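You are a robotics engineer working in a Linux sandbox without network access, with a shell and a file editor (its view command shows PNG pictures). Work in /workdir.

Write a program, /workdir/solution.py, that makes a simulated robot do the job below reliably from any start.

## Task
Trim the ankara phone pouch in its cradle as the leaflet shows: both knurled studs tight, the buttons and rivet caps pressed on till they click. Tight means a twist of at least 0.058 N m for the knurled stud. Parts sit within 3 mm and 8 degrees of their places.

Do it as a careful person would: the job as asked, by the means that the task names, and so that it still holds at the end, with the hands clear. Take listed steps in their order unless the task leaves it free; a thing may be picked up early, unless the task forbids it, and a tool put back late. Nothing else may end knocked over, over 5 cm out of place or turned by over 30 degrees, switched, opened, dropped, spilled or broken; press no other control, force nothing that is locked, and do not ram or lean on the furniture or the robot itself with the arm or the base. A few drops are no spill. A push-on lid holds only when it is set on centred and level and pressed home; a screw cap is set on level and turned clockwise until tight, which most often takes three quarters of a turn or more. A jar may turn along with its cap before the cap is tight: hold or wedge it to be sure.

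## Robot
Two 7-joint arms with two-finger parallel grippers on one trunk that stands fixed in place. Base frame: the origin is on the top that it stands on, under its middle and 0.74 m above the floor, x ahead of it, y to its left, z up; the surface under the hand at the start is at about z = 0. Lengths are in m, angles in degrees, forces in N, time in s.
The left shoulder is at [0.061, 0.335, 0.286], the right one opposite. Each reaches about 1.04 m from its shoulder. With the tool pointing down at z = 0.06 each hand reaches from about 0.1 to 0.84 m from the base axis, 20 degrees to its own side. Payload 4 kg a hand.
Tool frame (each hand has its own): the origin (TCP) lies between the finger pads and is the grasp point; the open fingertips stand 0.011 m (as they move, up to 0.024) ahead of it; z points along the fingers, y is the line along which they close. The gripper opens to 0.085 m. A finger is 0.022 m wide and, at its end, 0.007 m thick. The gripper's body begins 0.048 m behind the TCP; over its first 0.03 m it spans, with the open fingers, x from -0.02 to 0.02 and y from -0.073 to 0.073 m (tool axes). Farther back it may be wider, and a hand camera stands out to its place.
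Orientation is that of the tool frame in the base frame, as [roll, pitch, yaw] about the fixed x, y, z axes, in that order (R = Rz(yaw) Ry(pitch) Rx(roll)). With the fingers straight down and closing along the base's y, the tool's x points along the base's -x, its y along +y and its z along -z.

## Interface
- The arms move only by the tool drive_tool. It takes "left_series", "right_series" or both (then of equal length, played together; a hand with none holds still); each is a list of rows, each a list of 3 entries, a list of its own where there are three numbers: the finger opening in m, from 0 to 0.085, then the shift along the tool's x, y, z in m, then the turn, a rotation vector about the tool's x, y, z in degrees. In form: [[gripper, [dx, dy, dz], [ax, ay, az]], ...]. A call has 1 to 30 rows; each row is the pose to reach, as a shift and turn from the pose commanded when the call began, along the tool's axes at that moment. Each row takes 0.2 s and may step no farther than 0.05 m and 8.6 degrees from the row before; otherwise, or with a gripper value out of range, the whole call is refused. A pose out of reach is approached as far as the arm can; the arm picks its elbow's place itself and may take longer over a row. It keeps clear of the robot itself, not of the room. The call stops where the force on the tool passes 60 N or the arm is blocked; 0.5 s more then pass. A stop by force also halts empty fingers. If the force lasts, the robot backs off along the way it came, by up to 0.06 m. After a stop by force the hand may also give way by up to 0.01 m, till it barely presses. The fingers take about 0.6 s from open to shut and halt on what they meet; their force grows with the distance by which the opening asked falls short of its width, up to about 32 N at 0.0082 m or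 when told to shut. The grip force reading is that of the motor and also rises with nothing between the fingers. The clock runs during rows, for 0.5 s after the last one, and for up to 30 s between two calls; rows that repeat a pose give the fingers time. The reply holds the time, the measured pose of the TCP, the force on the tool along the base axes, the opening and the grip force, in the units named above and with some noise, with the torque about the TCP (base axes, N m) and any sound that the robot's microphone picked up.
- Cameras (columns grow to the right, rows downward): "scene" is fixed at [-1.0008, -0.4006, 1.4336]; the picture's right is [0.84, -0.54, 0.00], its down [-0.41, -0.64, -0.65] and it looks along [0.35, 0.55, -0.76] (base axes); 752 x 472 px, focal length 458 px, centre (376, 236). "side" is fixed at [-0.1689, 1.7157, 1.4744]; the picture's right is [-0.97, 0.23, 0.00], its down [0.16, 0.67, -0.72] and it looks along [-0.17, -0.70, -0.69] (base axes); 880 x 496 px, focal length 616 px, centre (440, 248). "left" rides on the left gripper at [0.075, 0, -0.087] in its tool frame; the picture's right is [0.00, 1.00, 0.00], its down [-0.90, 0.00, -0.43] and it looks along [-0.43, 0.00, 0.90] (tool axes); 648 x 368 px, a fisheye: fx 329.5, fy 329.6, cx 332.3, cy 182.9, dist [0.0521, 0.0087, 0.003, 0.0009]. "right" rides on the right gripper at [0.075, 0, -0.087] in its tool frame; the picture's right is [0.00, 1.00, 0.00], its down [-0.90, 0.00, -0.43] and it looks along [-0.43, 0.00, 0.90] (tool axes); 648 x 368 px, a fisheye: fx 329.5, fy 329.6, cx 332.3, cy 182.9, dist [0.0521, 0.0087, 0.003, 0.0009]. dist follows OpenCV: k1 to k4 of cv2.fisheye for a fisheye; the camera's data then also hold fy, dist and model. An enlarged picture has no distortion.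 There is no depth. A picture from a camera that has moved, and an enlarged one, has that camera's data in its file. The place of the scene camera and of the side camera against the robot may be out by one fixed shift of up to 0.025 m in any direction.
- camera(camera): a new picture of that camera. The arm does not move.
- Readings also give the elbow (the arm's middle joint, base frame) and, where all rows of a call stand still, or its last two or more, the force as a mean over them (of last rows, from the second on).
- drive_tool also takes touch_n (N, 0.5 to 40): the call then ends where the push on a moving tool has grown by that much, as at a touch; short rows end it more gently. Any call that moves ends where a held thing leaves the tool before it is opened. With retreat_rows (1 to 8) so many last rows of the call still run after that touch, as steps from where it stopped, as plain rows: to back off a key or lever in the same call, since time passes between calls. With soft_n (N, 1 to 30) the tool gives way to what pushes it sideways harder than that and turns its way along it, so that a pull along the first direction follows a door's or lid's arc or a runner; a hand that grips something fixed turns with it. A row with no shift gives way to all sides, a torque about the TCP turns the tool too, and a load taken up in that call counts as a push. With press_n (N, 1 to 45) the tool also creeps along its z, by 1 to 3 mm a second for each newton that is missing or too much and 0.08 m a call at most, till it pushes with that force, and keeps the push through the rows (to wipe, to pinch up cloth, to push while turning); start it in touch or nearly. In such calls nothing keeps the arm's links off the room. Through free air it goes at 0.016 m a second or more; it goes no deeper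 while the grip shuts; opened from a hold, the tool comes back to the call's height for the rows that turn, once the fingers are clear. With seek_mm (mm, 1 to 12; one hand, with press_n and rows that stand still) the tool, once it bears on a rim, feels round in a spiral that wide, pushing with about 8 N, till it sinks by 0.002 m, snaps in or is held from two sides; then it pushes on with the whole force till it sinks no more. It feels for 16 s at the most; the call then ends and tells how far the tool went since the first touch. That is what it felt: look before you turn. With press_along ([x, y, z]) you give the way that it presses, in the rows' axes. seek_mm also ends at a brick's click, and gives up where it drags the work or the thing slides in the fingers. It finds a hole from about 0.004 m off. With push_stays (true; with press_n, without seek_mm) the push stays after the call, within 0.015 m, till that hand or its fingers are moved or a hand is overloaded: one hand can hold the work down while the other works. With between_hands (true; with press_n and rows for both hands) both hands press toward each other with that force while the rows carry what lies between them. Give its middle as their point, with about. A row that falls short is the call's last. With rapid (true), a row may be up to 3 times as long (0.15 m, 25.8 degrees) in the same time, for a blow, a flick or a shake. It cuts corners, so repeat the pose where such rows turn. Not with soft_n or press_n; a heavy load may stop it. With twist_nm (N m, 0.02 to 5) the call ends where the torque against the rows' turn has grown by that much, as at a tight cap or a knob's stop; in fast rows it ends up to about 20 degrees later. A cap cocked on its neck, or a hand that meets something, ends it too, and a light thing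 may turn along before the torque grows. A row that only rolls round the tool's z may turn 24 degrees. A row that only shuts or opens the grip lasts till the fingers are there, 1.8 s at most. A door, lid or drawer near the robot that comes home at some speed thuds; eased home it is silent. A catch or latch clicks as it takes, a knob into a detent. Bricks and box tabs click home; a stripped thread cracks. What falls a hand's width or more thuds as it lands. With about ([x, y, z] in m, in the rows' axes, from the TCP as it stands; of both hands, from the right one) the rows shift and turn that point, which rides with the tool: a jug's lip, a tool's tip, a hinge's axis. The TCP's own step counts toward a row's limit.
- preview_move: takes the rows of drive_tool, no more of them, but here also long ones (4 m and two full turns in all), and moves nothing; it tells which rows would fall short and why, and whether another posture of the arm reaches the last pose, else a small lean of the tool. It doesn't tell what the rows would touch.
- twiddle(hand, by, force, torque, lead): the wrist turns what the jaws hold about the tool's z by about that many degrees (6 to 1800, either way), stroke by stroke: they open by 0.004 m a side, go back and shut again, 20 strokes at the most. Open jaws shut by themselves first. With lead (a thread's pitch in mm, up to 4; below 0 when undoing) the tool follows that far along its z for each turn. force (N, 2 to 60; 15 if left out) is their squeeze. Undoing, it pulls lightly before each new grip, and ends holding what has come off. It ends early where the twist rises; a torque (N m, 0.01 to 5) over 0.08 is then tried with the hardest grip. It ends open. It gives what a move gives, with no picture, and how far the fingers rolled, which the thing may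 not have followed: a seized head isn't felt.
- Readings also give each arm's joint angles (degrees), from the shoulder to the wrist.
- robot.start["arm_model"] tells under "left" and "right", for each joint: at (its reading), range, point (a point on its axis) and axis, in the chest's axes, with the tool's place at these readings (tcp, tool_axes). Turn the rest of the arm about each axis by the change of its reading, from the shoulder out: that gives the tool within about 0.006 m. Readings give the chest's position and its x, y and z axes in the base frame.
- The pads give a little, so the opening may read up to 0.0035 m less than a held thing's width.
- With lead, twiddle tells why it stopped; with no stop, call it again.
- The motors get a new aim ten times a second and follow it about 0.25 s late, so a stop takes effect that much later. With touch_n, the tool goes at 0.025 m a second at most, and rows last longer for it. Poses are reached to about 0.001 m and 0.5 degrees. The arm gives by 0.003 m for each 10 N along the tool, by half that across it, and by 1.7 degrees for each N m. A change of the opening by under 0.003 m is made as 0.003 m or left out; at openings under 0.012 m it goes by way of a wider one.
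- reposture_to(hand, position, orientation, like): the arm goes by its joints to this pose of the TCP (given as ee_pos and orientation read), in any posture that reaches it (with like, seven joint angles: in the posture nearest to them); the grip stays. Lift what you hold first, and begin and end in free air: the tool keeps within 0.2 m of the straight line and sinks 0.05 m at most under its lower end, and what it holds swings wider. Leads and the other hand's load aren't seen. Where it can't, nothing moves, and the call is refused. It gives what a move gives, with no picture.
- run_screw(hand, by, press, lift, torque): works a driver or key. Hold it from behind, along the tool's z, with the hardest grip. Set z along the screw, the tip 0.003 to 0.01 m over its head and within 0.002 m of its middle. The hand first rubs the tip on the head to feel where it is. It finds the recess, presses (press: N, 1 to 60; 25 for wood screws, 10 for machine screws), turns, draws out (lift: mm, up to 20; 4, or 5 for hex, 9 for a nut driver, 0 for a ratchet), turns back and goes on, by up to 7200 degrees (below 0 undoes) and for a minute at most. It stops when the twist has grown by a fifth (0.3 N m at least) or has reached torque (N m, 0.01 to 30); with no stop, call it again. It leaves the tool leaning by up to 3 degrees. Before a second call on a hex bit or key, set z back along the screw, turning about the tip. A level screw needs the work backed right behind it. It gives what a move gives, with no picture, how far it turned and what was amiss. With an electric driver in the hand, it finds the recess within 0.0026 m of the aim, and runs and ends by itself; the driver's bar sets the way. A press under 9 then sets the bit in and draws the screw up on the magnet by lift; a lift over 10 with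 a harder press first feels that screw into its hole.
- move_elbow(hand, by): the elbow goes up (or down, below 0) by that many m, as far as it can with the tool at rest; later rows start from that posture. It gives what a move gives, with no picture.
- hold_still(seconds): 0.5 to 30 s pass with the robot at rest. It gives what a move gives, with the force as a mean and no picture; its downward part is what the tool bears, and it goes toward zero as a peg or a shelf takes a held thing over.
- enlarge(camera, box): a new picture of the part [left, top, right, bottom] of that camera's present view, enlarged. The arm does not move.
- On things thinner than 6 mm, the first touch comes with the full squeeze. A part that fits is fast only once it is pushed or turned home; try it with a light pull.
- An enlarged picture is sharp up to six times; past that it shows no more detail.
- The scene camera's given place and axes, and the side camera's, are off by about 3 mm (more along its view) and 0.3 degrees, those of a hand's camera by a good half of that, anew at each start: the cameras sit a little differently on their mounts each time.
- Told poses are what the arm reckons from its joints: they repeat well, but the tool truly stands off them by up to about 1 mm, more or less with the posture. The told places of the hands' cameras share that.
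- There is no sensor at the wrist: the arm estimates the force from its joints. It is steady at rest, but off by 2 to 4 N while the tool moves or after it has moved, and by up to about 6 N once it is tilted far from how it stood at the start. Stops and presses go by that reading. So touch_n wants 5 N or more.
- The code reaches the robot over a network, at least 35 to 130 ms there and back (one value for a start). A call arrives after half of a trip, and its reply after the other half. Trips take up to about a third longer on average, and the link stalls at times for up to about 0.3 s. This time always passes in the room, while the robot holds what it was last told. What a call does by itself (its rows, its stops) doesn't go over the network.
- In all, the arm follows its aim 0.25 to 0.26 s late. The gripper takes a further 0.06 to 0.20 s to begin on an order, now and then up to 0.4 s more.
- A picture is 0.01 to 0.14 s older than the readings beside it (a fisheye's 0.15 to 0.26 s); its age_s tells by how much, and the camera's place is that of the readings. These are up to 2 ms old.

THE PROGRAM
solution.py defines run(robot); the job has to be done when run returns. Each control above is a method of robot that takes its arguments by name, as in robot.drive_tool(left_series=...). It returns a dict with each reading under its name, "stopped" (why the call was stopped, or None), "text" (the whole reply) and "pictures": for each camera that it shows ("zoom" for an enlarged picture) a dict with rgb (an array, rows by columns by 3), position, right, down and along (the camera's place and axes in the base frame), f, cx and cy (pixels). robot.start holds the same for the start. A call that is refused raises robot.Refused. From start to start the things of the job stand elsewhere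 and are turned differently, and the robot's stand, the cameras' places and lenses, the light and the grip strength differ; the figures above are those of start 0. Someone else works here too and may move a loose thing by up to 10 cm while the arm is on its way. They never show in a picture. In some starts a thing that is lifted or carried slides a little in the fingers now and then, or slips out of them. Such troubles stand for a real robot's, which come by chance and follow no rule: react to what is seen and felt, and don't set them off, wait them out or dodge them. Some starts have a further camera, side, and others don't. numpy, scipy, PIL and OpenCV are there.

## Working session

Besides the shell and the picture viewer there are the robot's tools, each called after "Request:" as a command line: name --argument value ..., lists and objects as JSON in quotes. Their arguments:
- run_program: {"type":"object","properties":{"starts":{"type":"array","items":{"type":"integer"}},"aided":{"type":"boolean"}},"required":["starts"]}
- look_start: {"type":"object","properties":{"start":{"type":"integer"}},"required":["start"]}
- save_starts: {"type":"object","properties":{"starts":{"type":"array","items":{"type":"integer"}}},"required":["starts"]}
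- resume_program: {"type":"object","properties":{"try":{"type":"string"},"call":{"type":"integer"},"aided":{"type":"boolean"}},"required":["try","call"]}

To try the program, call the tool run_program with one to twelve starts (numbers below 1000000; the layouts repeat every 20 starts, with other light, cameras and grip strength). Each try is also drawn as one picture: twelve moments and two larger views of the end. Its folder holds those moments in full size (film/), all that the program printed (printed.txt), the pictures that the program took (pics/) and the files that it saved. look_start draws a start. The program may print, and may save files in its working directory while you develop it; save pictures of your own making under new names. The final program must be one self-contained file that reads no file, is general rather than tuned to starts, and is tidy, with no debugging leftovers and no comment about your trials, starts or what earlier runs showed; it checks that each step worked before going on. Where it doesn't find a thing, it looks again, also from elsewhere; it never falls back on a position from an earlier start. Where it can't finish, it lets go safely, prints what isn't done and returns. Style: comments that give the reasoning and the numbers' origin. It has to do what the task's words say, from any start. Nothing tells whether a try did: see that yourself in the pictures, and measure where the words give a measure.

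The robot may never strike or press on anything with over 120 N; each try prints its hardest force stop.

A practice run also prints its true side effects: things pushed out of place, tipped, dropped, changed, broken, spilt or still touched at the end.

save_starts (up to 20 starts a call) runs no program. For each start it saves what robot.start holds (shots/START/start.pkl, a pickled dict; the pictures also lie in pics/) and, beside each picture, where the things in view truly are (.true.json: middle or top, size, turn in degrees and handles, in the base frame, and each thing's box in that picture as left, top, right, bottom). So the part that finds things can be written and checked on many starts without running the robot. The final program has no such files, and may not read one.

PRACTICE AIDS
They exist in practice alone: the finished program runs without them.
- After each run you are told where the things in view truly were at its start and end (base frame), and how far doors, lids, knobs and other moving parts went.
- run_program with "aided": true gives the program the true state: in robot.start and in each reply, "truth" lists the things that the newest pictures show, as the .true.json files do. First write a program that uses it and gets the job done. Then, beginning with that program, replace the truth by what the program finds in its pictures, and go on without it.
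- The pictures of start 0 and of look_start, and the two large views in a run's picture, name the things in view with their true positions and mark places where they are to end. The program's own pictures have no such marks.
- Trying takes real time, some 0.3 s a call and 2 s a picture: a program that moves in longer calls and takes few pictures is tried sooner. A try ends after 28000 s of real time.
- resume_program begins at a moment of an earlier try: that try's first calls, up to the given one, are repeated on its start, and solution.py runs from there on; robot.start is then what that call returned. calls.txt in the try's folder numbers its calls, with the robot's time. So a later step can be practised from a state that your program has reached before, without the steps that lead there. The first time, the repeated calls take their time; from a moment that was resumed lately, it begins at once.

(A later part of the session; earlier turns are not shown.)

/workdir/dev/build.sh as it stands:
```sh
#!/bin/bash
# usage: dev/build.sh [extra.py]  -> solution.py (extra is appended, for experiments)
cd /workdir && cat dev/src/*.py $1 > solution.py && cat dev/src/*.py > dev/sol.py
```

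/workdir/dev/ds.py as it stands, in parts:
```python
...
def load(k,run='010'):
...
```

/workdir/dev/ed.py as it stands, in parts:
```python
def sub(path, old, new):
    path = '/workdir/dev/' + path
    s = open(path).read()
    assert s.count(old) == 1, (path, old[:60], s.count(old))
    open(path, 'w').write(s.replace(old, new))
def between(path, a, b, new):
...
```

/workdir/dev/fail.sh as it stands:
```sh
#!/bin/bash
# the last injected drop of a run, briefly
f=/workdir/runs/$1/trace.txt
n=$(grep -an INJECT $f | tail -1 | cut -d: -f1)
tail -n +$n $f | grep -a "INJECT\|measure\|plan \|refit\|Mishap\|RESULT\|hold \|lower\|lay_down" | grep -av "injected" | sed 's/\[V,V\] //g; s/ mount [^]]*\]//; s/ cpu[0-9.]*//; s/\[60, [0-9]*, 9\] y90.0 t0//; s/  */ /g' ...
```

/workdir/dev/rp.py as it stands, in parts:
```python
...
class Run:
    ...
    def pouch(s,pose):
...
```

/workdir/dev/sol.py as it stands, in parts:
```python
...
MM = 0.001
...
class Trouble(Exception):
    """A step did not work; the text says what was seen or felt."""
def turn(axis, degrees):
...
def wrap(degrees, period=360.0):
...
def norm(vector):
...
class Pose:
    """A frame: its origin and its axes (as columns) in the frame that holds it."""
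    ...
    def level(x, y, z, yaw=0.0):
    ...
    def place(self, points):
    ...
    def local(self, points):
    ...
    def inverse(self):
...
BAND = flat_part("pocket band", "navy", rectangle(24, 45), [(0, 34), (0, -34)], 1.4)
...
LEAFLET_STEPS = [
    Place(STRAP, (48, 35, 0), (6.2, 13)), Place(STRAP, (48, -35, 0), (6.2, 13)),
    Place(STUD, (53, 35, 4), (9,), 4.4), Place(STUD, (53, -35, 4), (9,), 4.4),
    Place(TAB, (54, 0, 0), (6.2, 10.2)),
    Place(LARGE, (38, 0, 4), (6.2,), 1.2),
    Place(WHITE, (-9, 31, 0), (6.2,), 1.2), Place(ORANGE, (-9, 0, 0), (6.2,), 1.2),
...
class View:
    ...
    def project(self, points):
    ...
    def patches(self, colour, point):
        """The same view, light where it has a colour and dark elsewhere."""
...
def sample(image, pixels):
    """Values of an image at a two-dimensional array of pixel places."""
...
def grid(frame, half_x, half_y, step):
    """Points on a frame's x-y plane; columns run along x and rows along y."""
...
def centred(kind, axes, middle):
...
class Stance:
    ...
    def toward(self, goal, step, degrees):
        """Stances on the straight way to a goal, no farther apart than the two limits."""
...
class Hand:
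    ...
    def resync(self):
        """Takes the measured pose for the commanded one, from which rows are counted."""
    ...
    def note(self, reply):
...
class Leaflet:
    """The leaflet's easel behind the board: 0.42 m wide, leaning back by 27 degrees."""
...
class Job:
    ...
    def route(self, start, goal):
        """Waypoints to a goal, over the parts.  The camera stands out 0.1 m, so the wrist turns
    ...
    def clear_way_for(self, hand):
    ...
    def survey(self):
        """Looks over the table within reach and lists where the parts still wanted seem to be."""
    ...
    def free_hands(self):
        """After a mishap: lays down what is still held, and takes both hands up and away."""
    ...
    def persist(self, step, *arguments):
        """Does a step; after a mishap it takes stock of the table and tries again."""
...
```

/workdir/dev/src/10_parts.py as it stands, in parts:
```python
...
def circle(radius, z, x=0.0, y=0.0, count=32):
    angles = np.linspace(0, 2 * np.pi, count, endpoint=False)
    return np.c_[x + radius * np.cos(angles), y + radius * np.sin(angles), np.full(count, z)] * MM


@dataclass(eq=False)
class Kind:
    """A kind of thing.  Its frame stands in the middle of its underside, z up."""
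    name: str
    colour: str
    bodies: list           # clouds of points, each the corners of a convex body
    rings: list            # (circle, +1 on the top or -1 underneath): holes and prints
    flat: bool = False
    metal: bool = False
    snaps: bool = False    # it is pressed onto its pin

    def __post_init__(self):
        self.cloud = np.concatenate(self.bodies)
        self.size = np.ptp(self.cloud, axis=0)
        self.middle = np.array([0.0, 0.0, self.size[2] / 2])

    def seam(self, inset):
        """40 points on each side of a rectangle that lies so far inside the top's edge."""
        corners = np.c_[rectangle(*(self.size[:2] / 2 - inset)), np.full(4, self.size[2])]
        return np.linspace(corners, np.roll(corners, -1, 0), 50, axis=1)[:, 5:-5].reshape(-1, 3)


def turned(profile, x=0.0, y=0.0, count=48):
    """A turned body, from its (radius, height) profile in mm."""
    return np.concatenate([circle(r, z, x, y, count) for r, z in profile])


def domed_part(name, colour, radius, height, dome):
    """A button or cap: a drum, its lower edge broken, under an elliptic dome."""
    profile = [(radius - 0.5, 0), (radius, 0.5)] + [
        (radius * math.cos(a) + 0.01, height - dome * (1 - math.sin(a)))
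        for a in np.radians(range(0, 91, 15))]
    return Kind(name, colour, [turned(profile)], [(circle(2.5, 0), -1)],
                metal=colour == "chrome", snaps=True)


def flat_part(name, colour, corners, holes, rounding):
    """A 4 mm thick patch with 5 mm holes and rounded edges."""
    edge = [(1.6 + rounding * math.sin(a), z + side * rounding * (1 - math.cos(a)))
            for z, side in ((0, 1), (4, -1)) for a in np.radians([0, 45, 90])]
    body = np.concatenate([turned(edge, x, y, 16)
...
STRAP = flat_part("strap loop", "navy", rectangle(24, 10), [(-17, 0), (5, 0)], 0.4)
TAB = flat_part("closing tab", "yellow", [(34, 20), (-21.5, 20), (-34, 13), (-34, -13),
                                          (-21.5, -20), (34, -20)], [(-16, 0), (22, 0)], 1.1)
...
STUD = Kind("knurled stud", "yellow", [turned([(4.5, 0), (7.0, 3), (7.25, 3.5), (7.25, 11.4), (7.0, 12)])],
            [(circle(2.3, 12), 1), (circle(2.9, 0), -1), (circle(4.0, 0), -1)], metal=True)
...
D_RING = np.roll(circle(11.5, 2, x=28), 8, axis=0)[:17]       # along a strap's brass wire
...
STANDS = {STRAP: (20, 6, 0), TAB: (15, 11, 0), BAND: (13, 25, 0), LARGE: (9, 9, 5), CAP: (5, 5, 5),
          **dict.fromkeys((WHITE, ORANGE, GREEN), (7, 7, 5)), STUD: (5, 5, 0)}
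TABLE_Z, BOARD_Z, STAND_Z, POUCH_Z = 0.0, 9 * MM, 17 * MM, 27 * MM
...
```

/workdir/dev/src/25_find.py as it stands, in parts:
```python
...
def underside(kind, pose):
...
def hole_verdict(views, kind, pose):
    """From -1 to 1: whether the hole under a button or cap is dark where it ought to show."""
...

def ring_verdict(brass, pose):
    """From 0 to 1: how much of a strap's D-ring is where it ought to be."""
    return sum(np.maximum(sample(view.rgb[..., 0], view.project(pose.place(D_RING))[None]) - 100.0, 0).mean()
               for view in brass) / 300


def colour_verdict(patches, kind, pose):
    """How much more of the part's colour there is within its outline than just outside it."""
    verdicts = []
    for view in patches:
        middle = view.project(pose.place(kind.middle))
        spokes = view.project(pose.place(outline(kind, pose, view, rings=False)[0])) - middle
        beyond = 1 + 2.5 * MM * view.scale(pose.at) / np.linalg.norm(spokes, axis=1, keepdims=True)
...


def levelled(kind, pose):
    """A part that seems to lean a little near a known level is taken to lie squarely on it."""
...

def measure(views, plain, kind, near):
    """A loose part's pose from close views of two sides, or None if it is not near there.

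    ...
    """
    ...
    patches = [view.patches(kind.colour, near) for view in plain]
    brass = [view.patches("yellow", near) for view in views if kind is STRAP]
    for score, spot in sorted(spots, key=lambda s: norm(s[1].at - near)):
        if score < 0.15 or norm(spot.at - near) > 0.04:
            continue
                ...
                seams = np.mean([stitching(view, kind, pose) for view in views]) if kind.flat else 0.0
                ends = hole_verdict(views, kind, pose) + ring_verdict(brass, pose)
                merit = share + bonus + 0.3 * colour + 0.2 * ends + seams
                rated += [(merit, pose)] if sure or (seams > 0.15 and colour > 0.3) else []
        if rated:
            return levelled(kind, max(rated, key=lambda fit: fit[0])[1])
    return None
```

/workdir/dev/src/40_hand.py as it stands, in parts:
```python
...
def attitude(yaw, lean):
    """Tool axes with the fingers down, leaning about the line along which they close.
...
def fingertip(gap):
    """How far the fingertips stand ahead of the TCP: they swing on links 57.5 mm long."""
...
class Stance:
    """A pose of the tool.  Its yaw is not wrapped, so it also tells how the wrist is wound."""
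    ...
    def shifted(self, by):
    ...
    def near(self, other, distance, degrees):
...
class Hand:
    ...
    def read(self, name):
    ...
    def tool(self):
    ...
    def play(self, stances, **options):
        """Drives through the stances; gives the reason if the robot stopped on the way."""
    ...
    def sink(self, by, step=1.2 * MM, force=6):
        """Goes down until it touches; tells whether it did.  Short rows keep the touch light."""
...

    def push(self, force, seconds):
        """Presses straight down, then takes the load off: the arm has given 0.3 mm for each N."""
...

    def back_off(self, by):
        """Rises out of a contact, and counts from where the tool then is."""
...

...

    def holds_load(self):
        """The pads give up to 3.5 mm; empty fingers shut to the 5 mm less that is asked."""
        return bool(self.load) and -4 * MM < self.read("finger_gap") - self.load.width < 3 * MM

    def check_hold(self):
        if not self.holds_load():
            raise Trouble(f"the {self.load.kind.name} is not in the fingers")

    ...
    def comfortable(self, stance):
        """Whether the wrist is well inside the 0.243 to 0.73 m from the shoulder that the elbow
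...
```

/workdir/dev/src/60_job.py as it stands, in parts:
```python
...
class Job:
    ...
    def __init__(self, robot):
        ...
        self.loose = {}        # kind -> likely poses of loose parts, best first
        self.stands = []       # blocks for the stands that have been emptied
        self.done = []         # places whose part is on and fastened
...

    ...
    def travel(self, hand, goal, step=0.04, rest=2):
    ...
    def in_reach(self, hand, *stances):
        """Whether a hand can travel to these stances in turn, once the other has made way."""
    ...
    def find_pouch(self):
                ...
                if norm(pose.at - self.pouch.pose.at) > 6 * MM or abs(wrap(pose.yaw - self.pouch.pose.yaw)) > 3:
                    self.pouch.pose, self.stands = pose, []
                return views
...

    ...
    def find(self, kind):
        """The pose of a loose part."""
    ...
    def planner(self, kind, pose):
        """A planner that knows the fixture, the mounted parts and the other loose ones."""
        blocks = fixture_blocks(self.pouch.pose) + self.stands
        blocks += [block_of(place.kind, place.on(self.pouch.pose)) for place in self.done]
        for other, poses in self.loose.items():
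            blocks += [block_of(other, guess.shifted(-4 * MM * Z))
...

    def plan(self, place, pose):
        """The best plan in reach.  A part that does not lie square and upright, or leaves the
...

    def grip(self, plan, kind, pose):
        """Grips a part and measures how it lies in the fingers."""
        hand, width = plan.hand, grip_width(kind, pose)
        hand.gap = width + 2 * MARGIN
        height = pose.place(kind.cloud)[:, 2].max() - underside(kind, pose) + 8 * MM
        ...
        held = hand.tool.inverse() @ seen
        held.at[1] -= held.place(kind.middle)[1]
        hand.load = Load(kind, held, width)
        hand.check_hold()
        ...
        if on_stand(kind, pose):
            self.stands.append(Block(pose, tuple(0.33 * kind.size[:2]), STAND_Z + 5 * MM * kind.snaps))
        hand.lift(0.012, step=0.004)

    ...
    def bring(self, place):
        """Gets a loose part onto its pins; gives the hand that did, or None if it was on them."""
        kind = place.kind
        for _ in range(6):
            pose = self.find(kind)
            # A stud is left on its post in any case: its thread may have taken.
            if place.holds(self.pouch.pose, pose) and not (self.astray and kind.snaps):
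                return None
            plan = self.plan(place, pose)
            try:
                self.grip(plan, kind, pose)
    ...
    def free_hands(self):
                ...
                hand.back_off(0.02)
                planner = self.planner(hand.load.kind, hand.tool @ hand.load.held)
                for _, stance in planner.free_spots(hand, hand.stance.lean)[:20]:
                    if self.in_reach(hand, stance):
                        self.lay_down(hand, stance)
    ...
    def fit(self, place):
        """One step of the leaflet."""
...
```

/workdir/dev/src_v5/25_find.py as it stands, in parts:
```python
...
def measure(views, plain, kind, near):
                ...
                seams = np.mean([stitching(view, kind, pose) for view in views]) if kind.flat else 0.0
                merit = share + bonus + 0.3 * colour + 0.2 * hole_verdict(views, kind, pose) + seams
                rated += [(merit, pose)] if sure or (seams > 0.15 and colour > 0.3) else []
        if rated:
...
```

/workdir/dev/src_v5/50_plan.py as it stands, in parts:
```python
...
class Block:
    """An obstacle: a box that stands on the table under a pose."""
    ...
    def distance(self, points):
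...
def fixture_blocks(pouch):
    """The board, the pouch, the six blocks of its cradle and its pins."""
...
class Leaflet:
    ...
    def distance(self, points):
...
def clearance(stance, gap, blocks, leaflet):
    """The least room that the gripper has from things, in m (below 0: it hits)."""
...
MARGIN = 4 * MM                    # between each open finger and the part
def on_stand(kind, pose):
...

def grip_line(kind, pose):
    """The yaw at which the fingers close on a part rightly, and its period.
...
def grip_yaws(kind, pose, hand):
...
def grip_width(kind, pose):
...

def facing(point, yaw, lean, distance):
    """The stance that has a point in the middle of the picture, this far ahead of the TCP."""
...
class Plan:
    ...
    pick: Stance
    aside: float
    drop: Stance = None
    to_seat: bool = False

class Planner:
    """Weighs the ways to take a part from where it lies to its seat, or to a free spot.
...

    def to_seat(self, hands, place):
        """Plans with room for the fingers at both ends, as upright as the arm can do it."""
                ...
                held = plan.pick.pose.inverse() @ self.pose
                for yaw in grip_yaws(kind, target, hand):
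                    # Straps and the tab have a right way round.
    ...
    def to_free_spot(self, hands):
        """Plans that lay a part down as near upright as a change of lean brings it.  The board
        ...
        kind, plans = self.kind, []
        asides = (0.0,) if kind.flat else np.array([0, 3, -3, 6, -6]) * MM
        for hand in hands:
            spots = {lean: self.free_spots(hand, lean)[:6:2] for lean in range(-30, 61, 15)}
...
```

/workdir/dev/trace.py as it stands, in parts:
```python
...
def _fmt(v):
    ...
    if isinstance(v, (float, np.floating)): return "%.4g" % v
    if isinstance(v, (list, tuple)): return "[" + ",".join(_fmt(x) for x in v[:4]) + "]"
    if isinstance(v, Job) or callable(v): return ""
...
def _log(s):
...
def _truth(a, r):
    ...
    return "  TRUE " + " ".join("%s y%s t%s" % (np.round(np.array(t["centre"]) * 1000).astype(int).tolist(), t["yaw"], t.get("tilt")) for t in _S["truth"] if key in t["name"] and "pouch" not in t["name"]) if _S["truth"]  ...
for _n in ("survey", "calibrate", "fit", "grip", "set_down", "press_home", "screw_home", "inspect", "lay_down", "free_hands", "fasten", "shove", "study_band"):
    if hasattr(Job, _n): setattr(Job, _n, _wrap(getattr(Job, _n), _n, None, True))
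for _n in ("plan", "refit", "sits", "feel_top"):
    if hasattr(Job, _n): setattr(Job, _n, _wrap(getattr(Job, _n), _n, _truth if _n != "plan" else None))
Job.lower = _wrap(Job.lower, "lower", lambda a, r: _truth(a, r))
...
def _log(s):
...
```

```bash
cd /workdir/dev; cat > /tmp/e2.py <<'E'
import sys; sys.path.insert(0,'/workdir/dev')
from ed import *
between('src/25_find.py','def ring_verdict(','def colour_verdict(','')
sub('src/25_find.py','''    brass = [view.patches("yellow", near) for view in views if kind is STRAP]
''','')
sub('src/25_find.py','''                ends = hole_verdict(views, kind, pose) + ring_verdict(brass, pose)
                merit = share + bonus + 0.3 * colour + 0.2 * ends + seams
''','''                merit = share + bonus + 0.3 * colour + 0.2 * hole_verdict(views, kind, pose) + seams
''')
sub('src/25_find.py','''            return levelled(kind, max(rated, key=lambda fit: fit[0])[1])
''','''            pose = levelled(kind, max(rated, key=lambda fit: fit[0])[1])
            return ring_end(views, pose) if kind is STRAP else pose
''')
sub('src/25_find.py','''def measure(''','''def ring_end(views, pose):
    """A strap's pose, turned end for end if its D-ring shows only at the other end."""
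    brass = [view.patches("yellow", pose.at) for view in views]
    twin = pose @ Pose.level(0, 0, 0, 180)
    here, there = (np.mean([sample(view.rgb[..., 0], view.project(p.place(D_RING))[None])
                            for view in brass]) for p in (pose, twin))
    # The patches run from 100 to 250, and along a D-ring they read 190 or more.
    return twin if here < 125 and there > 160 else pose


def measure(''')

# ---- hand
between('src/40_hand.py','    def push(','    def back_off(','''    def push(self, force, seconds, way=np.zeros(3)):
        """Presses straight down, on the spot or along a level way, and then takes the load off:
        the arm has given 0.3 mm for each N."""
        shares = np.linspace(0, 1, round(seconds / 0.2))
        self.play([self.stance.shifted(share * way) for share in shares], press_n=force,
                  press_along=(-Z @ self.aim.axes).tolist())
        self.stance = Stance(self.tool.at - 0.3 * MM * force * Z, self.stance.yaw, self.stance.lean)
        self.aim = self.stance.pose
        self.back_off(0.0)

''')
between('src/40_hand.py','    def holds_load(','    def check_hold(','''    def holds_load(self):
        """The pads give up to 3.5 mm; empty fingers shut to the 5 mm less that is asked.  A firm
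        hold reads 9 N or more."""
        return (bool(self.load) and -4 * MM < self.read("finger_gap") - self.load.width < 3 * MM
                and self.read("grasp_force") > 5)

''')

# ---- plan
between('src/50_plan.py','def grip_line(','def facing(','''def grip_line(kind, pose, crosswise):
    """The yaw at which the fingers close on a part rightly, and its period.

    Straps are held across, the tab by its ends and the band across: only so do the fingers
    find room between the parts that are on the pouch by then.  Crosswise to that they can only
    be laid aside.  A round part that lies aslant is held across its axis, so that leaning the
    hand rights it.
    """
    x, y, _ = pose.axes[:, int((kind is STRAP) == crosswise) if kind.flat else 2]
    if kind.flat or math.hypot(x, y) > 0.2:
        return math.degrees(math.atan2(y, x)), 180
    return pose.yaw, 15


def grip_span(kind, pose, yaw):
    """The point of a part that comes midway between the fingers at a yaw, and its width there."""
    points, middle, across = kind.cloud, kind.middle, turn(Z, yaw) @ Y
    if kind is STRAP:
        # The D-ring reaches 16.5 mm beyond the leather and is wider, so the fingers keep off it.
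        points, middle = np.r_[points, [[40.5 * MM, 0, 2 * MM]]], middle - 3 * MM * X
    reach = (pose.place(points) - pose.place(middle)) @ across
    return pose.place(middle) + across * (reach.max() + reach.min()) / 2, float(np.ptp(reach))


def grip_stance(kind, pose, yaw, lean, aside):
    """Where the tool stands to hold a part, by aside off the fingers' middle, and how far the
    fingertips then reach past the part's middle."""
    axes = attitude(yaw, lean)
    middle, width = grip_span(kind, pose, yaw)
    middle = middle + aside * axes[:, 0]
    # The fingertips go down to the part's underside (a stud's knurl begins 3 mm up), but
    # their lower corner, 11 mm off the middle, stays 1.2 mm over what lies beneath.  Beside a
    # stand it may reach 3 mm under the part, which then still comes onto its pins.
    wished = kind.middle[2] - 2 * MM * (kind is STUD) + abs(axes[:, 1] @ pose.axes[:, 2]) * width / 2
    floor = underside(kind, pose) - 4.2 * MM * on_stand(kind, pose)
    depth = min(wished, (floor + 1.2 * MM + 11 * MM * abs(axes[2, 0]) - middle[2]) / axes[2, 2])
    return Stance(middle + axes[:, 2] * (depth - fingertip(width)), yaw, lean), depth


''')
between('src/50_plan.py','class Planner:','    def to_seat(','''@dataclass
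class Planner:
    """Weighs the ways to take a part from where it lies to its seat, or to a free spot.

    Costs count about one for each mm of room that is missing or each 4 degrees of lean.
    """
    kind: Kind
    pose: Pose
    pouch: Pose
    blocks: list
    leaflet: Leaflet
    failures: list
    crosswise: bool = False

    HOVER = 0.04       # of the fingertips over the board, before a part is laid down

    def __post_init__(self):
        yaw, _ = grip_line(self.kind, self.pose, self.crosswise)
        self.gap = grip_span(self.kind, self.pose, yaw)[1] + 2 * MARGIN

    def both_ways(self):
        """This planner and, for a strap or the tab, one that grips it crosswise."""
        return [self] + [replace(self, crosswise=True)] * (self.kind in (STRAP, TAB))

    def yaws(self, pose, hand):
        first, step = grip_line(self.kind, pose, self.crosswise)
        yaws = hand.easy_yaw + wrap(first - hand.easy_yaw, step) + step * np.arange(-12, 13)
        return [float(yaw) for yaw in yaws if abs(yaw - hand.easy_yaw) < 150]

    def cost(self, hand, stance, wanted, shut=False):
        if not all(hand.comfortable(s) for s in (stance, stance.shifted(0.07 * Z))):
            return math.inf
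        room = clearance(stance, 0.0 if shut else self.gap, self.blocks, self.leaflet)
        short = max(0.0, wanted - room) / MM
        again = sum(hand is other and stance.near(failed, 0.015, 20) for other, failed in self.failures)
        return short + 0.3 * short ** 2 + ((stance.yaw - hand.easy_yaw) / 130) ** 4 + 6 * again

    def picks(self, hand, lean, aside):
        for yaw in self.yaws(self.pose, hand):
            stance, depth = grip_stance(self.kind, self.pose, yaw, lean, aside)
            if depth > 0.5 * MM:
                shallow = max(0.0, 0.4 * self.kind.middle[2] - depth) / MM
                # A part that slopes from one finger to the other by over 20 degrees may tip up.
                slope = 25 * max(0.0, abs(stance.pose.axes[:, 1] @ self.pose.axes[:, 2]) - 0.35)
                cost = self.cost(hand, stance, 5 * MM) + abs(aside) / (3 * MM) + shallow + slope
                if cost < 40:
                    yield Plan(cost, hand, stance, aside)

''')
sub('src/50_plan.py','for yaw in grip_yaws(kind, target, hand):','for yaw in self.yaws(target, hand):')
sub('src/50_plan.py','''        asides = (0.0,) if kind.flat else np.array([0, 3, -3, 6, -6]) * MM
''','''        asides = np.array([0, 3, -3, 6, -6]) * MM
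''')
open('/workdir/dev/src/50_plan.py','a').write('''
    def pick_cost(self, hands):
        """Of the best upright grip.  From 13 on, the fingers would meet something."""
        return min((plan.cost for planner in self.both_ways() for hand in hands
                    for plan in planner.picks(hand, 0, 0.0)), default=40)

    def strokes(self, hands):
        """Plans that draw a flat part toward more room, with the shut fingertips on its top."""
        kind, pose, plans = self.kind, self.pose, []
        face = grid(Pose(kind.middle), *(kind.size[:2] / 2 - MM), 2 * MM).reshape(-1, 3)
        middle, points = pose.place(kind.middle), pose.place(face)
        lying = Pose.level(*middle[:2], underside(kind, pose), pose.yaw)
        top = points[np.linalg.norm(points - middle, axis=1) < 0.012, 2].max() + 2 * MM
        start = np.array([*middle[:2], top + fingertip(0.0)])

        def overlap(points):
            return sum(np.sum(block.distance(points) < -0.5 * MM) for block in self.blocks)

        for way in circle(1000, 0, count=13)[:-1]:
            ends = []
            for far in np.arange(10, 71, 10) * MM:
                if overlap(points + far * way) > overlap(points):
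                    break
                there = lying.shifted(far * way)
                ends.append((replace(self, pose=there).pick_cost(hands) + far / (10 * MM)
                             + 6 * bool(overlap(there.place(face))), far))
            cost, far = min(ends, default=(math.inf, 0.0))
            # The part follows about half of a stroke; over 35 mm the fingertips would run off it.
            end = start + min(2 * far, 35 * MM) * way + (lying.at[2] + kind.size[2] - top) * Z
            for hand, more in itertools.product(hands if cost < 20 else (), range(-135, 136, 45)):
                yaw = hand.easy_yaw + wrap(pose.yaw - hand.easy_yaw, 45) + more
                room = max(self.cost(hand, Stance(at, yaw), 2 * MM, shut=True)
                           for at in np.linspace(start, end, 4))
                plans.append(Plan(cost + room, hand, Stance(start, yaw), drop=Stance(end, yaw)))
        return [plan for plan in plans if plan.cost < 25]
''')
sub('src/50_plan.py','''    aside: float
    drop''','''    aside: float = 0.0
    drop''')
sub('src/10_parts.py','''np.linspace(0, 2 * np.pi, count, endpoint=False)''','''np.linspace(0, 2 * np.pi, count, endpoint=False)''')
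sub('src/50_plan.py','''        for way in circle(1000, 0, count=13)[:-1]:
''','''        for way in (turn(Z, pose.yaw + angle) @ X for angle in range(0, 360, 30)):
''')

# ---- job
between('src/60_job.py','    def plan(self','    def grip(','''    def choose(self, plans):
        """The best plan that is in reach, if any.  Plans are tried in bands of like cost, hand
        by hand, since the other hand has to make way for each trial.  Those of a band are much
        alike, so only some are tried."""
        plans = sorted((plan for plan in plans if plan.cost < 100), key=lambda plan: plan.cost)
        for _, band in itertools.groupby(plans, lambda plan: (plan.cost - plans[0].cost) // 5):
            band = list(band)
            for hand in dict.fromkeys(plan.hand for plan in band):
                own = [plan for plan in band if plan.hand is hand]
                for plan in own[:3] + own[3::max(1, len(own) // 8)]:
                    if self.in_reach(hand, plan.pick, plan.drop):
                        return plan
        return None

    def plan(self, place, pose):
        """How to take a part.  One that does not lie square and upright, or leaves the fingers
        too little room, is first laid down on a free spot."""
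        planner = self.planner(place.kind, pose)
        plans = planner.to_seat(self.hands, place) if pose.tilt < 0.01 else []
        if min((plan.cost for plan in plans), default=math.inf) > 12:
            plans += [replace(plan, cost=plan.cost + 12) for either in planner.both_ways()
                      for plan in either.to_free_spot(self.hands)]
        plan = self.choose(plans)
        if not plan:
            raise Trouble(f"there is no room to grip the {place.kind.name}")
        return plan

    def draw_out(self, kind, pose):
        """Draws a flat part that has fallen where it can't be gripped toward more room; tells
        whether it did."""
        planner = self.planner(kind, pose)
        failures = sum(norm((stance.at - pose.at)[:2]) < 0.03 for _, stance in self.failures)
        if not kind.flat or on_stand(kind, pose) or planner.pick_cost(self.hands) + 7 * failures < 13:
            return False
        plan = self.choose(planner.strokes(self.hands))
        if plan:
            hand, way = plan.hand, (plan.drop.at - plan.pick.at) * [1, 1, 0]
            hand.gap = 0.0
            self.travel(hand, plan.pick.shifted(0.015 * Z))
            if not hand.sink(0.025):
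                raise Trouble(f"the {kind.name} is no longer where it was")
            hand.push(6, 2.0, way)
            hand.back_off(0.02)
            self.loose[kind].insert(0, Pose(pose.place(kind.middle) + way / 2))
        return bool(plan)

''')
sub('src/60_job.py','''        hand, width = plan.hand, grip_width(kind, pose)
''','''        hand, width = plan.hand, grip_span(kind, pose, plan.pick.yaw)[1]
''')
sub('src/60_job.py','''        held.at[1] -= held.place(kind.middle)[1]
''','''        held.at[1] -= hand.tool.local(grip_span(kind, seen, stance.yaw)[0])[1]
''')
sub('src/60_job.py','''            self.stands.append(Block(pose, tuple(0.33 * kind.size[:2]), STAND_Z + 5 * MM * kind.snaps))
''','''            x, y, peg = np.multiply(STANDS[kind], MM)
            self.stands.append(Block(self.pouch.pose.inverse() @ pose, (x, y), STAND_Z + peg))
''')
sub('src/60_job.py','''        blocks = fixture_blocks(self.pouch.pose) + self.stands
''','''        blocks = fixture_blocks(self.pouch.pose)
        blocks += [replace(stand, pose=self.pouch.pose @ stand.pose) for stand in self.stands]
''')
sub('src/60_job.py','''self.pouch.pose, self.stands = pose, []''','''self.pouch.pose = pose''')
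sub('src/60_job.py','''# blocks for the stands that have been emptied''','''# blocks for the emptied stands, in the pouch's frame''')
sub('src/60_job.py','''        kind = place.kind
        for _ in range(6):
            pose = self.find(kind)
''','''        kind, pose = place.kind, None
        for _ in range(8):
            before, pose = pose, self.find(kind)
''')
sub('src/60_job.py','''            plan = self.plan(place, pose)
            try:''','''            stuck = before and norm(pose.at - before.at) < 3 * MM
            if not stuck and self.draw_out(kind, pose):
                continue
            plan = self.plan(place, pose)
            try:''')
sub('src/60_job.py','''                planner = self.planner(hand.load.kind, hand.tool @ hand.load.held)
''','''                planner = self.planner(hand.load.kind, hand.tool @ hand.load.held)
                planner.gap = hand.load.width + 2 * MARGIN
''')
sub('trace.py','"shove", ','')
sub('trace.py','for _n in ("plan", "refit",','for _n in ("draw_out", "choose", "refit",')
sub('trace.py','if _n != "plan" else','if _n != "choose" else')
sub('trace.py','return "[" + ",".join(_fmt(x) for x in v[:4]) + "]"','return "plans%d" % len(v) if v and isinstance(v[0], Plan) else "[" + ",".join(_fmt(x) for x in v[:4]) + "]"')
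sub('fail.sh','plan \\|','choose \\|draw_out.*True\\|')
E
python3 /tmp/e2.py; cd ..; bash dev/build.sh; grep -n "grip_width\|grip_yaws" dev/src/* dev/*.py | cut -c1-120; sed -n 22,31p dev/x_drops.py >/dev/null
```

```text
(no output)
```

```bash
cd /workdir/dev; cat > x_drops.py <<'E'


# ---- practice only: lets go of parts in mid-carry, to exercise the recovery
_DROP = dict(left=0, rng=None, on=False)
class _Injected(Exception): pass
_travel0 = Job.travel
def _travel(s, hand, goal, step=0.04, rest=2):
    rng = _DROP["rng"]
    if hand.load and _DROP["on"] and _DROP["left"] > 0:
        _DROP["left"] -= 1
        s.clear_way_for(hand)
        path = [hand.stance]
        for g in s.route(hand.stance, goal):
            if not g.near(path[-1], 3 * MM, 0.1): path += path[-1].toward(g, step, 7.5)
        k = int(rng.integers(1, len(path) - 1))
        path = path[1:k + 3]
        if len(path) > 12: hand.play(path[:-12]); k -= len(path) - 12; path = path[-12:]
        rows = hand.rows(path)
        for row in rows[k - 1:]: row[0] = hand.load.width + 5 * MM
        hand.gap = rows[-1][0]
        hand.note(s.robot.drive_tool(**{hand.side + "_series": rows})); hand.resync()
        _log("INJECT %s at %s" % (_fmt(hand.load.kind), _fmt(path[k - 1])))
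        raise _Injected()
    _travel0(s, hand, goal, step, rest)
Job.travel = _travel
_sd = Job.set_down
def _set_down(s, *a):
    _DROP["on"] = True
    try: _sd(s, *a)
    finally: _DROP["on"] = False
Job.set_down = _set_down
Job.screw_home = lambda s, hand, place: None
def print(*a):
    _log("PRINT " + " ".join(map(str, a)))
    if not str(a[0]).startswith("Mishap"): _print(" ".join(map(str, a))[:70])
def _experiment(robot):
    _DROP["rng"] = np.random.default_rng(int(robot.start["pictures"]["right"]["rgb"].sum()))
    job = Job(robot)
    job.persist(job.prepare)
    for step, count in _STEPS.items():
        place, first = LEAFLET_STEPS[step], 0
        _DROP["left"] = count
        while True:
            t0, n0 = _S["t"], _S["n"]
            job.heard, job.failures, job.astray = job.right.clicks + job.left.clicks, [], False
            result = "FAILED"
            for job.attempt in range(first, 7):
                try:
                    if job.attempt: job.free_hands(); job.survey()
                    job.fit(place); result = "ok"; break
                except _Injected: result = "again"; break
                except (Trouble, robot.Refused) as trouble: print(f"Mishap: {trouble}")
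            if first or result == "FAILED":
                _log("RESULT %s %s attempts %d time %.0f from %d%s" % (_fmt(place), result, job.attempt, _S["t"] - t0, n0, _truth([place], 0) if result == "FAILED" else ""))
            first = 1
            if result != "again": break
        if result == "FAILED":
            print("failed", _fmt(place))
            if place.kind.flat: break
            job.free_hands(); job.done.append(place); job.survey()
    job.free_hands()
E
printf '\n_STEPS = {0: 2, 1: 2, 4: 3, 9: 3}\n' > x_flat.py
printf '\n_STEPS = {0: 0, 1: 0, 2: 1, 3: 1, 4: 0, 5: 2, 6: 1, 7: 1, 8: 1, 9: 0, 10: 2, 11: 2}\n' > x_round.py
cat > /tmp/p.py <<'E'
import sys,time,pickle,types; sys.path.insert(0,'/workdir/dev')
from sol import *
import sol
R=types.SimpleNamespace(start=pickle.load(open('/workdir/shots/0/start.pkl','rb')))
job=Job(R); job.pouch=types.SimpleNamespace(pose=Pose.level(.302,.15,.027,-90))
job.leaflet=Leaflet.__new__(Leaflet); job.leaflet.foot=Pose.level(.54,.15,0)
job.in_reach=lambda *a: True
job.stands=[Block(job.pouch.pose.inverse()@Pose.level(.40,.10,.017,-90),(.02,.006),.017)]
def f(s): return "(%.0f,%.0f,%.0f y%.0f l%.0f)"%(*(s.at*1e3),s.yaw,s.lean)
for name,place,pose in [
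  ("strap on stand",LEAFLET_STEPS[0],centred(STRAP,turn(Z,-90)@turn(X,37),np.array([.386,.10,.0165]))),
  ("strap flat beside stand",LEAFLET_STEPS[0],Pose.level(.382,.10,.009,-90)),
  ("strap between",LEAFLET_STEPS[0],Pose.level(.375,.10,.009,-80)),
  ("tab on block",LEAFLET_STEPS[4],centred(TAB,turn(Z,0)@turn(Y,18),np.array([.385,.20,.020]))),
  ("band on pouch edge",LEAFLET_STEPS[9],centred(BAND,turn(Z,-90)@turn(X,25),np.array([.375,.17,.026]))),
  ("band by pouch",LEAFLET_STEPS[9],Pose.level(.39,.19,.009,0)),
  ]:
    t=time.time(); pl=job.planner(place.kind,pose); c=pl.pick_cost(job.hands)
    st=job.choose(pl.strokes(job.hands)); t1=time.time()-t
    try: p=job.plan(place,pose); s="%.1f %s %s %s a%.0f seat%d"%(p.cost,p.hand.side,f(p.pick),f(p.drop),p.aside*1e3,p.to_seat)
    except Trouble as e: s=str(e)
    print(name,"pick %.1f"%c,"stroke",st and "%.1f %s %s"%(st.cost,f(st.pick),f(st.drop)),"%.1fs"%t1,"\n    ",s,"%.1fs"%(time.time()-t-t1))
E
python3 /tmp/p.py
```

```text
strap on stand pick 0.0 stroke 1.0 (386,100,48 y-180 l0) (376,117,37 y-180 l0) 1.0s 
     14.0 left (381,92,31 y-180 l20) (418,210,64 y-185 l-15) a0 seat0 2.2s
strap flat beside stand pick 0.0 stroke 1.0 (382,100,37 y-90 l0) (382,120,37 y-90 l0) 1.0s 
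     12.0 left (382,92,28 y-180 l0) (414,210,65 y-185 l0) a0 seat0 1.8s
strap between pick 0.0 stroke 4.0 (375,100,37 y-170 l0) (382,119,37 y-170 l0) 0.6s 
     12.0 left (376,92,28 y-170 l0) (414,210,65 y-185 l0) a0 seat0 1.8s
tab on block pick 0.0 stroke 1.0 (385,200,50 y-135 l0) (405,200,36 y-135 l0) 1.8s 
     13.5 left (392,200,39 y-180 l-20) (414,280,70 y-185 l0) a0 seat0 2.2s
band on pouch edge pick 0.0 stroke None 0.6s 
     13.3 left (372,170,45 y-180 l10) (419,280,68 y-185 l-15) a0 seat0 1.1s
band by pouch pick 27.2 stroke 2.0 (390,190,37 y-135 l0) (425,190,37 y-135 l0) 1.1s 
     27.5 right (390,190,32 y-90 l0) (302,208,50 y-180 l0) a0 seat1 0.9s
```

```bash
cd /workdir; bash dev/build.sh "dev/trace.py dev/x_drops.py dev/x_flat.py"; python3 -c "import ast;ast.parse(open('solution.py').read())"
```

```text
(no output)
```

Request:
run_program --starts '[24,27,30,33]' --aided true

```text
start 24: the program ran to its end; ended at 2459 s after 1494 calls; force stops 1, the hardest at 60 N; side effects: none; picture: runs/021_start24/film.png
truly, at the start (base frame, m): dotted pocket band middle [0.327, 0.39, 0.019], turned -90.0 degrees; yellow closing tab middle [0.237, 0.009, 0.019], turned -90.0 degrees; strap loop middle [0.312, 0.026, 0.019], turned -90.0 degrees; strap loop middle [0.312, -0.069, 0.019], turned -90.0 degrees; knurled stud middle [0.176, -0.193, 0.006], turned 97.0 degrees; knurled stud middle [0.146, 0.152, 0.006], turned 167.0 degrees; rivet cap middle [0.357, 0.465, 0.021], turned -90.0 degrees; rivet cap middle [0.302, 0.465, 0.021], turned -90.0 degrees; large button middle [0.237, -0.065, 0.023], turned -90.0 degrees; green covered button middle [0.222, 0.41, 0.022], turned -90.0 degrees; orange covered button middle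 [0.222, 0.465, 0.022], turned -90.0 degrees; white covered button middle [0.222, 0.355, 0.022], turned -90.0 degrees; pouch work board middle [0.292, 0.2, 0.01], turned -90.0 degrees; stiffened phone pouch middle [0.252, 0.2, 0.025], turned -90.0 degrees; pouch leaflet middle [0.543, 0.251, 0.133], turned -90.0 degrees; folded green pouch middle [0.21, 0.8, 0.009], turned -86.0 degrees
truly, at the end (base frame, m): dotted pocket band middle [0.288, 0.346, 0.011], turned -90.0 degrees; yellow closing tab middle [0.252, 0.147, 0.029], turned -90.0 degrees; strap loop middle [0.287, 0.143, 0.029], turned -89.0 degrees; strap loop middle [0.217, 0.144, 0.029], turned -90.0 degrees; knurled stud middle [0.176, -0.193, 0.006], turned 97.0 degrees; knurled stud middle [0.146, 0.152, 0.006], turned 167.0 degrees; rivet cap middle [0.357, 0.465, 0.021], turned -90.0 degrees; rivet cap middle [0.302, 0.465, 0.021], turned -90.0 degrees; large button middle [0.238, -0.065, 0.023], turned -90.0 degrees; green covered button middle [0.222, 0.41, 0.022], turned -90.0 degrees; orange covered button middle [0.222, 0.465, 0.022], turned -90.0 degrees; white covered button middle [0.222, 0.355, 0.022], turned -90.0 degrees; folded green pouch middle [0.21, 0.8, 0.009], turned -86.0 degrees; folded orange pouch middle [0.11, 0.765, 0.009], turned -96.0 degrees
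failed pocket0

start 27: the program ran to its end; ended at 1961 s after 1177 calls; force stops 0; side effects: none; picture: runs/021_start27/film.png
truly, at the start (base frame, m): dotted pocket band middle [0.377, 0.44, 0.019], turned -90.0 degrees; yellow closing tab middle [0.287, 0.059, 0.019], turned -90.0 degrees; strap loop middle [0.362, 0.076, 0.019], turned -90.0 degrees; strap loop middle [0.362, -0.019, 0.019], turned -90.0 degrees; knurled stud middle [0.403, -0.117, 0.006], turned -88.0 degrees; knurled stud middle [0.428, 0.113, 0.015], turned 85.0 degrees; rivet cap middle [0.407, 0.515, 0.021], turned -90.0 degrees; rivet cap middle [0.352, 0.515, 0.021], turned -90.0 degrees; large button middle [0.287, -0.015, 0.023], turned -90.0 degrees; green covered button middle [0.272, 0.46, 0.022], turned -90.0 degrees; orange covered button middle [0.272, 0.515, 0.022], turned -90.0 degrees; white covered button middle [0.272, 0.405, 0.022], turned -90.0 degrees; stiffened phone pouch middle [0.302, 0.25, 0.025], turned -90.0 degrees; pouch work board middle [0.342, 0.25, 0.01], turned -90.0 degrees; pouch leaflet middle [0.608, 0.258, 0.133], turned -92.0 degrees
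truly, at the end (base frame, m): dotted pocket band middle [0.377, 0.44, 0.019], turned -90.0 degrees; yellow closing tab middle [0.287, 0.059, 0.019], turned -90.0 degrees; strap loop middle [0.336, 0.193, 0.029], turned -90.0 degrees; strap loop middle [0.412, 0.309, 0.011], turned -95.0 degrees; knurled stud middle [0.403, -0.117, 0.006], turned -88.0 degrees; knurled stud middle [0.428, 0.113, 0.015], turned 85.0 degrees; rivet cap middle [0.407, 0.515, 0.021], turned -90.0 degrees; rivet cap middle [0.352, 0.515, 0.021], turned -90.0 degrees; large button middle [0.287, -0.015, 0.023], turned -90.0 degrees; green covered button middle [0.272, 0.46, 0.022], turned -90.0 degrees; orange covered button middle [0.272, 0.515, 0.022], turned -90.0 degrees; white covered button middle [0.272, 0.405, 0.022], turned -90.0 degrees; folded green pouch middle [0.26, 0.85, 0.009], turned -86.0 degrees; folded orange pouch middle [0.16, 0.815, 0.009], turned -96.0 degrees
failed strap-35

start 30: the program ran to its end; ended at 2474 s after 1614 calls; force stops 0; side effects: none; picture: runs/021_start30/film.png
truly, at the start (base frame, m): dotted pocket band middle [0.377, 0.34, 0.019], turned -90.0 degrees; yellow closing tab middle [0.287, -0.041, 0.019], turned -90.0 degrees; strap loop middle [0.362, -0.024, 0.019], turned -90.0 degrees; strap loop middle [0.362, -0.119, 0.019], turned -90.0 degrees; knurled stud middle [0.4, -0.14, 0.015], turned -103.0 degrees; knurled stud middle [0.241, -0.138, 0.015], turned -63.0 degrees; rivet cap middle [0.407, 0.415, 0.021], turned -90.0 degrees; rivet cap middle [0.352, 0.415, 0.021], turned -90.0 degrees; large button middle [0.287, -0.115, 0.023], turned -90.0 degrees; green covered button middle [0.272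, 0.36, 0.022], turned -90.0 degrees; orange covered button middle [0.272, 0.415, 0.022], turned -90.0 degrees; white covered button middle [0.272, 0.305, 0.022], turned -90.0 degrees; stiffened phone pouch middle [0.302, 0.15, 0.025], turned -90.0 degrees; pouch work board middle [0.342, 0.15, 0.01], turned -90.0 degrees; pouch leaflet middle [0.6, 0.199, 0.133], turned -88.0 degrees
truly, at the end (base frame, m): dotted pocket band middle [0.332, 0.174, 0.032], turned -91.0 degrees; yellow closing tab middle [0.301, 0.089, 0.029], turned -90.0 degrees; strap loop middle [0.336, 0.086, 0.029], turned -91.0 degrees; strap loop middle [0.266, 0.086, 0.029], turned -91.0 degrees; knurled stud middle [0.399, -0.146, 0.015], turned -103.0 degrees; knurled stud middle [0.24, -0.144, 0.015], turned -63.0 degrees; rivet cap middle [0.406, 0.409, 0.021], turned -90.0 degrees; rivet cap middle [0.351, 0.409, 0.021], turned -90.0 degrees; large button middle [0.286, -0.121, 0.023], turned -90.0 degrees; green covered button middle [0.271, 0.354, 0.022], turned -90.0 degrees; orange covered button middle [0.271, 0.409, 0.022], turned -90.0 degrees; white covered button middle [0.271, 0.299, 0.022], turned -90.0 degrees; folded green pouch middle [0.26, 0.75, 0.009], turned -86.0 degrees; folded orange pouch middle [0.16, 0.715, 0.009], turned -96.0 degrees; coiled strap middle [0.061, 0.731, 0.009], turned 90.0 degrees; pink mailer right lid wing middle [0.283, 0.943, 0.002], turned to 0.0 degrees (shut 90.0, open 0.0)
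truly, parts that move: pink mailer right lid wing turns from 90 (shut) to 0 (open) degrees: 0 at the start, 0 to 0 on the way, 0 at the end
failed pocket0

start 33: the program ran to its end; ended at 1779 s after 1213 calls; force stops 0; side effects: none; picture: runs/021_start33/film.png
truly, at the start (base frame, m): dotted pocket band middle [0.377, 0.34, 0.019], turned -90.0 degrees; yellow closing tab middle [0.287, -0.041, 0.019], turned -90.0 degrees; strap loop middle [0.362, -0.024, 0.019], turned -90.0 degrees; strap loop middle [0.362, -0.119, 0.019], turned -90.0 degrees; knurled stud middle [0.406, -0.158, 0.015], turned 53.0 degrees; knurled stud middle [0.229, -0.075, 0.015], turned 32.0 degrees; rivet cap middle [0.407, 0.415, 0.021], turned -90.0 degrees; rivet cap middle [0.352, 0.415, 0.021], turned -90.0 degrees; large button middle [0.287, -0.115, 0.023], turned -90.0 degrees; green covered button middle [0.272, 0.36, 0.022], turned -90.0 degrees; orange covered button middle [0.272, 0.415, 0.022], turned -90.0 degrees; white covered button middle [0.272, 0.305, 0.022], turned -90.0 degrees; stiffened phone pouch middle [0.302, 0.15, 0.025], turned -90.0 degrees; pouch work board middle [0.342, 0.15, 0.01], turned -90.0 degrees; pouch leaflet middle [0.61, 0.123, 0.133], turned -84.0 degrees; folded green pouch middle [0.26, 0.75, 0.009], turned -86.0 degrees
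truly, at the end (base frame, m): dotted pocket band middle [0.301, 0.208, 0.029], turned 90.0 degrees; yellow closing tab middle [0.3, 0.096, 0.029], turned -90.0 degrees; strap loop middle [0.335, 0.093, 0.029], turned -89.0 degrees; strap loop middle [0.265, 0.093, 0.029], turned -90.0 degrees; knurled stud middle [0.406, -0.158, 0.015], turned 53.0 degrees; knurled stud middle [0.229, -0.075, 0.015], turned 32.0 degrees; rivet cap middle [0.407, 0.415, 0.021], turned -90.0 degrees; rivet cap middle [0.352, 0.415, 0.021], turned -90.0 degrees; large button middle [0.287, -0.115, 0.023], turned -90.0 degrees; green covered button middle [0.272, 0.36, 0.022], turned -90.0 degrees; orange covered button middle [0.272, 0.415, 0.022], turned -90.0 degrees; white covered button middle [0.272, 0.305, 0.022], turned -90.0 degrees; folded green pouch middle [0.26, 0.75, 0.009], turned -86.0 degrees; folded orange pouch middle [0.16, 0.715, 0.009], turned -96.0 degrees; coiled strap middle [0.06, 0.731, 0.009], turned 90.0 degrees; pink mailer right lid wing middle [0.283, 0.943, 0.002], turned to 0.0 degrees (shut 90.0, open 0.0)
truly, parts that move: pink mailer right lid wing turns from 90 (shut) to 0 (open) degrees: 0 at the start, 0 to 0 on the way, 0 at the end
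```

```bash
cd /workdir; cp -r dev/src dev/src_v6; for s in 24 27 30 33; do echo "== $s"; grep -a "RESULT\|draw_out.*True" runs/021_start$s/trace.txt | cut -c1-110; done
```

```text
== 24
 152   256 RESULT strap35 again attempts 1 time 146 from 69
 333   569  draw_out  strap P(328.4,259.2,9.0 y-94.9 t0.0) -> True  TRUE [327, 233, 11] y-95.0 t0 [312, -69, 1
 346   605  draw_out  strap P(326.8,241.7,9.0 y-95.0 t0.0) -> True  TRUE [325, 216, 11] y-95.0 t0 [312, -69, 1
 400   694 RESULT strap35 ok attempts 3 time 437 from 152
 477   819  draw_out  strap P(234.8,105.9,25.1 y-89.7 t24.7) -> True  TRUE [287, 144, 29] y-90.0 t0 [236, 97, 
 517   909 RESULT strap-35 again attempts 1 time 189 from 418
 666  1156 RESULT strap-35 ok attempts 2 time 248 from 517
 773  1318 RESULT closing0 again attempts 1 time 135 from 684
 830  1400  draw_out  closing P(301.1,189.5,26.2 y-105.0 t35.6) -> True  TRUE [310, 190, 25] y-105.0 t34
 842  1428  draw_out  closing P(307.4,189.5,23.2 y-104.3 t34.3) -> True  TRUE [312, 190, 24] y-104.0 t32
 904  1537  draw_out  closing P(311.0,189.2,22.9 y-104.3 t31.5) -> True  TRUE [313, 190, 24] y-104.0 t31
 966  1645  draw_out  closing P(312.0,190.1,22.2 y-104.3 t30.9) -> True  TRUE [318, 186, 22] y-95.0 t29
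 979  1677  draw_out  closing P(315.9,186.5,19.9 y-95.2 t29.0) -> True  TRUE [317, 186, 22] y-95.0 t29
1053  1806  draw_out  closing P(317.6,185.9,19.1 y-92.6 t27.8) -> True  TRUE [319, 187, 20] y-93.0 t27
1091  1881 RESULT closing0 again attempts 4 time 562 from 773
1167  1980 RESULT closing0 ok attempts 1 time 99 from 1091
1493  2450 RESULT pocket0 FAILED attempts 6 time 452 from 1181  TRUE [288, 346, 11] y-90.0 t0
== 27
 151   248 RESULT strap35 again attempts 1 time 142 from 67
 229   361 RESULT strap35 ok attempts 1 time 113 from 151
1174  1955 RESULT strap-35 FAILED attempts 6 time 1572 from 243  TRUE [336, 193, 29] y-90.0 t0 [412, 309, 11] 
== 30
 129   200  draw_out  strap P(346.5,51.5,23.2 y-92.1 t22.4) -> True  TRUE [347, 43, 22] y-92.0 t22 [362, -119,
 168   281 RESULT strap35 again attempts 1 time 177 from 71
 225   370  draw_out  strap P(363.8,165.6,20.5 y-126.4 t29.2) -> True  TRUE [363, 158, 24] y-126.0 t28 [362, -
 288   482  draw_out  strap P(366.0,164.9,18.8 y-126.0 t27.2) -> True  TRUE [366, 156, 23] y-125.0 t25 [362, -
 299   510  draw_out  strap P(369.4,163.0,18.1 y-125.0 t25.0) -> True  TRUE [367, 156, 23] y-125.0 t26 [362, -
 365   616  draw_out  strap P(370.0,162.8,18.1 y-124.5 t24.8) -> True  TRUE [368, 156, 22] y-124.0 t25 [362, -
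 417   699 RESULT strap35 ok attempts 3 time 418 from 168
 581   971 RESULT strap-35 again attempts 2 time 246 from 438
 682  1109 RESULT strap-35 ok attempts 1 time 138 from 581
 762  1215 RESULT closing0 again attempts 1 time 83 from 700
 826  1300 RESULT closing0 again attempts 1 time 85 from 762
 924  1438 RESULT closing0 ok attempts 1 time 138 from 826
1069  1651 RESULT pocket0 again attempts 2 time 195 from 939
1145  1760 RESULT pocket0 again attempts 1 time 109 from 1069
1204  1839  draw_out  pocket P(331.5,182.7,31.0 y88.6 t0.0) -> True  TRUE [331, 179, 32] y-89.0 t8
1219  1869  draw_out  pocket P(328.9,177.9,31.0 y91.7 t0.0) -> True  TRUE [330, 179, 32] y-88.0 t8
1294  1981  draw_out  pocket P(330.2,177.6,27.9 y93.5 t10.3) -> True  TRUE [330, 179, 32] y-87.0 t8
1364  2093  draw_out  pocket P(330.3,177.9,29.9 y92.0 t10.1) -> True  TRUE [331, 178, 32] y-88.0 t7
1441  2209  draw_out  pocket P(331.7,175.4,27.1 y91.1 t9.1) -> True  TRUE [331, 177, 32] y-89.0 t8
1525  2328  draw_out  pocket P(328.9,176.4,30.0 y91.0 t8.1) -> True  TRUE [333, 177, 32] y-90.0 t8
1595  2436  draw_out  pocket P(331.7,174.2,29.8 y89.9 t8.8) -> True  TRUE [332, 175, 32] y-90.0 t8
1611  2467 RESULT pocket0 FAILED attempts 6 time 707 from 1145  TRUE [332, 175, 33] y-91.0 t7
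== 33
 120   174 RESULT strap35 again attempts 1 time 88 from 60
 219   333 RESULT strap35 ok attempts 1 time 159 from 120
 341   526  draw_out  strap P(282.5,68.7,27.0 y-90.0 t0.0) -> True  TRUE [337, 92, 29] y-90.0 t0 [278, 59, 29]
 355   562  draw_out  strap P(279.0,68.5,27.0 y-90.5 t0.0) -> True  TRUE [336, 92, 29] y-90.0 t0 [274, 59, 29]
 369   597  draw_out  strap P(275.4,68.7,27.0 y-91.0 t0.0) -> True  TRUE [336, 92, 29] y-90.0 t0 [271, 59, 29]
 391   635 RESULT strap-35 again attempts 2 time 280 from 235
 464   733 RESULT strap-35 ok attempts 1 time 98 from 391
 567   892 RESULT closing0 again attempts 1 time 134 from 480
 630   979 RESULT closing0 again attempts 1 time 86 from 567
 707  1069 RESULT closing0 ok attempts 1 time 90 from 630
 845  1254 RESULT pocket0 again attempts 2 time 166 from 724
 897  1323  draw_out  pocket P(324.9,194.9,31.5 y88.6 t14.7) -> True  TRUE [325, 193, 35] y-90.0 t14
1029  1507  draw_out  pocket P(370.6,169.5,19.9 y115.0 t15.5) -> True  TRUE [372, 171, 24] y-66.0 t16
1069  1578 RESULT pocket0 again attempts 3 time 325 from 845
1212  1775 RESULT pocket0 ok attempts 2 time 197 from 1069
```

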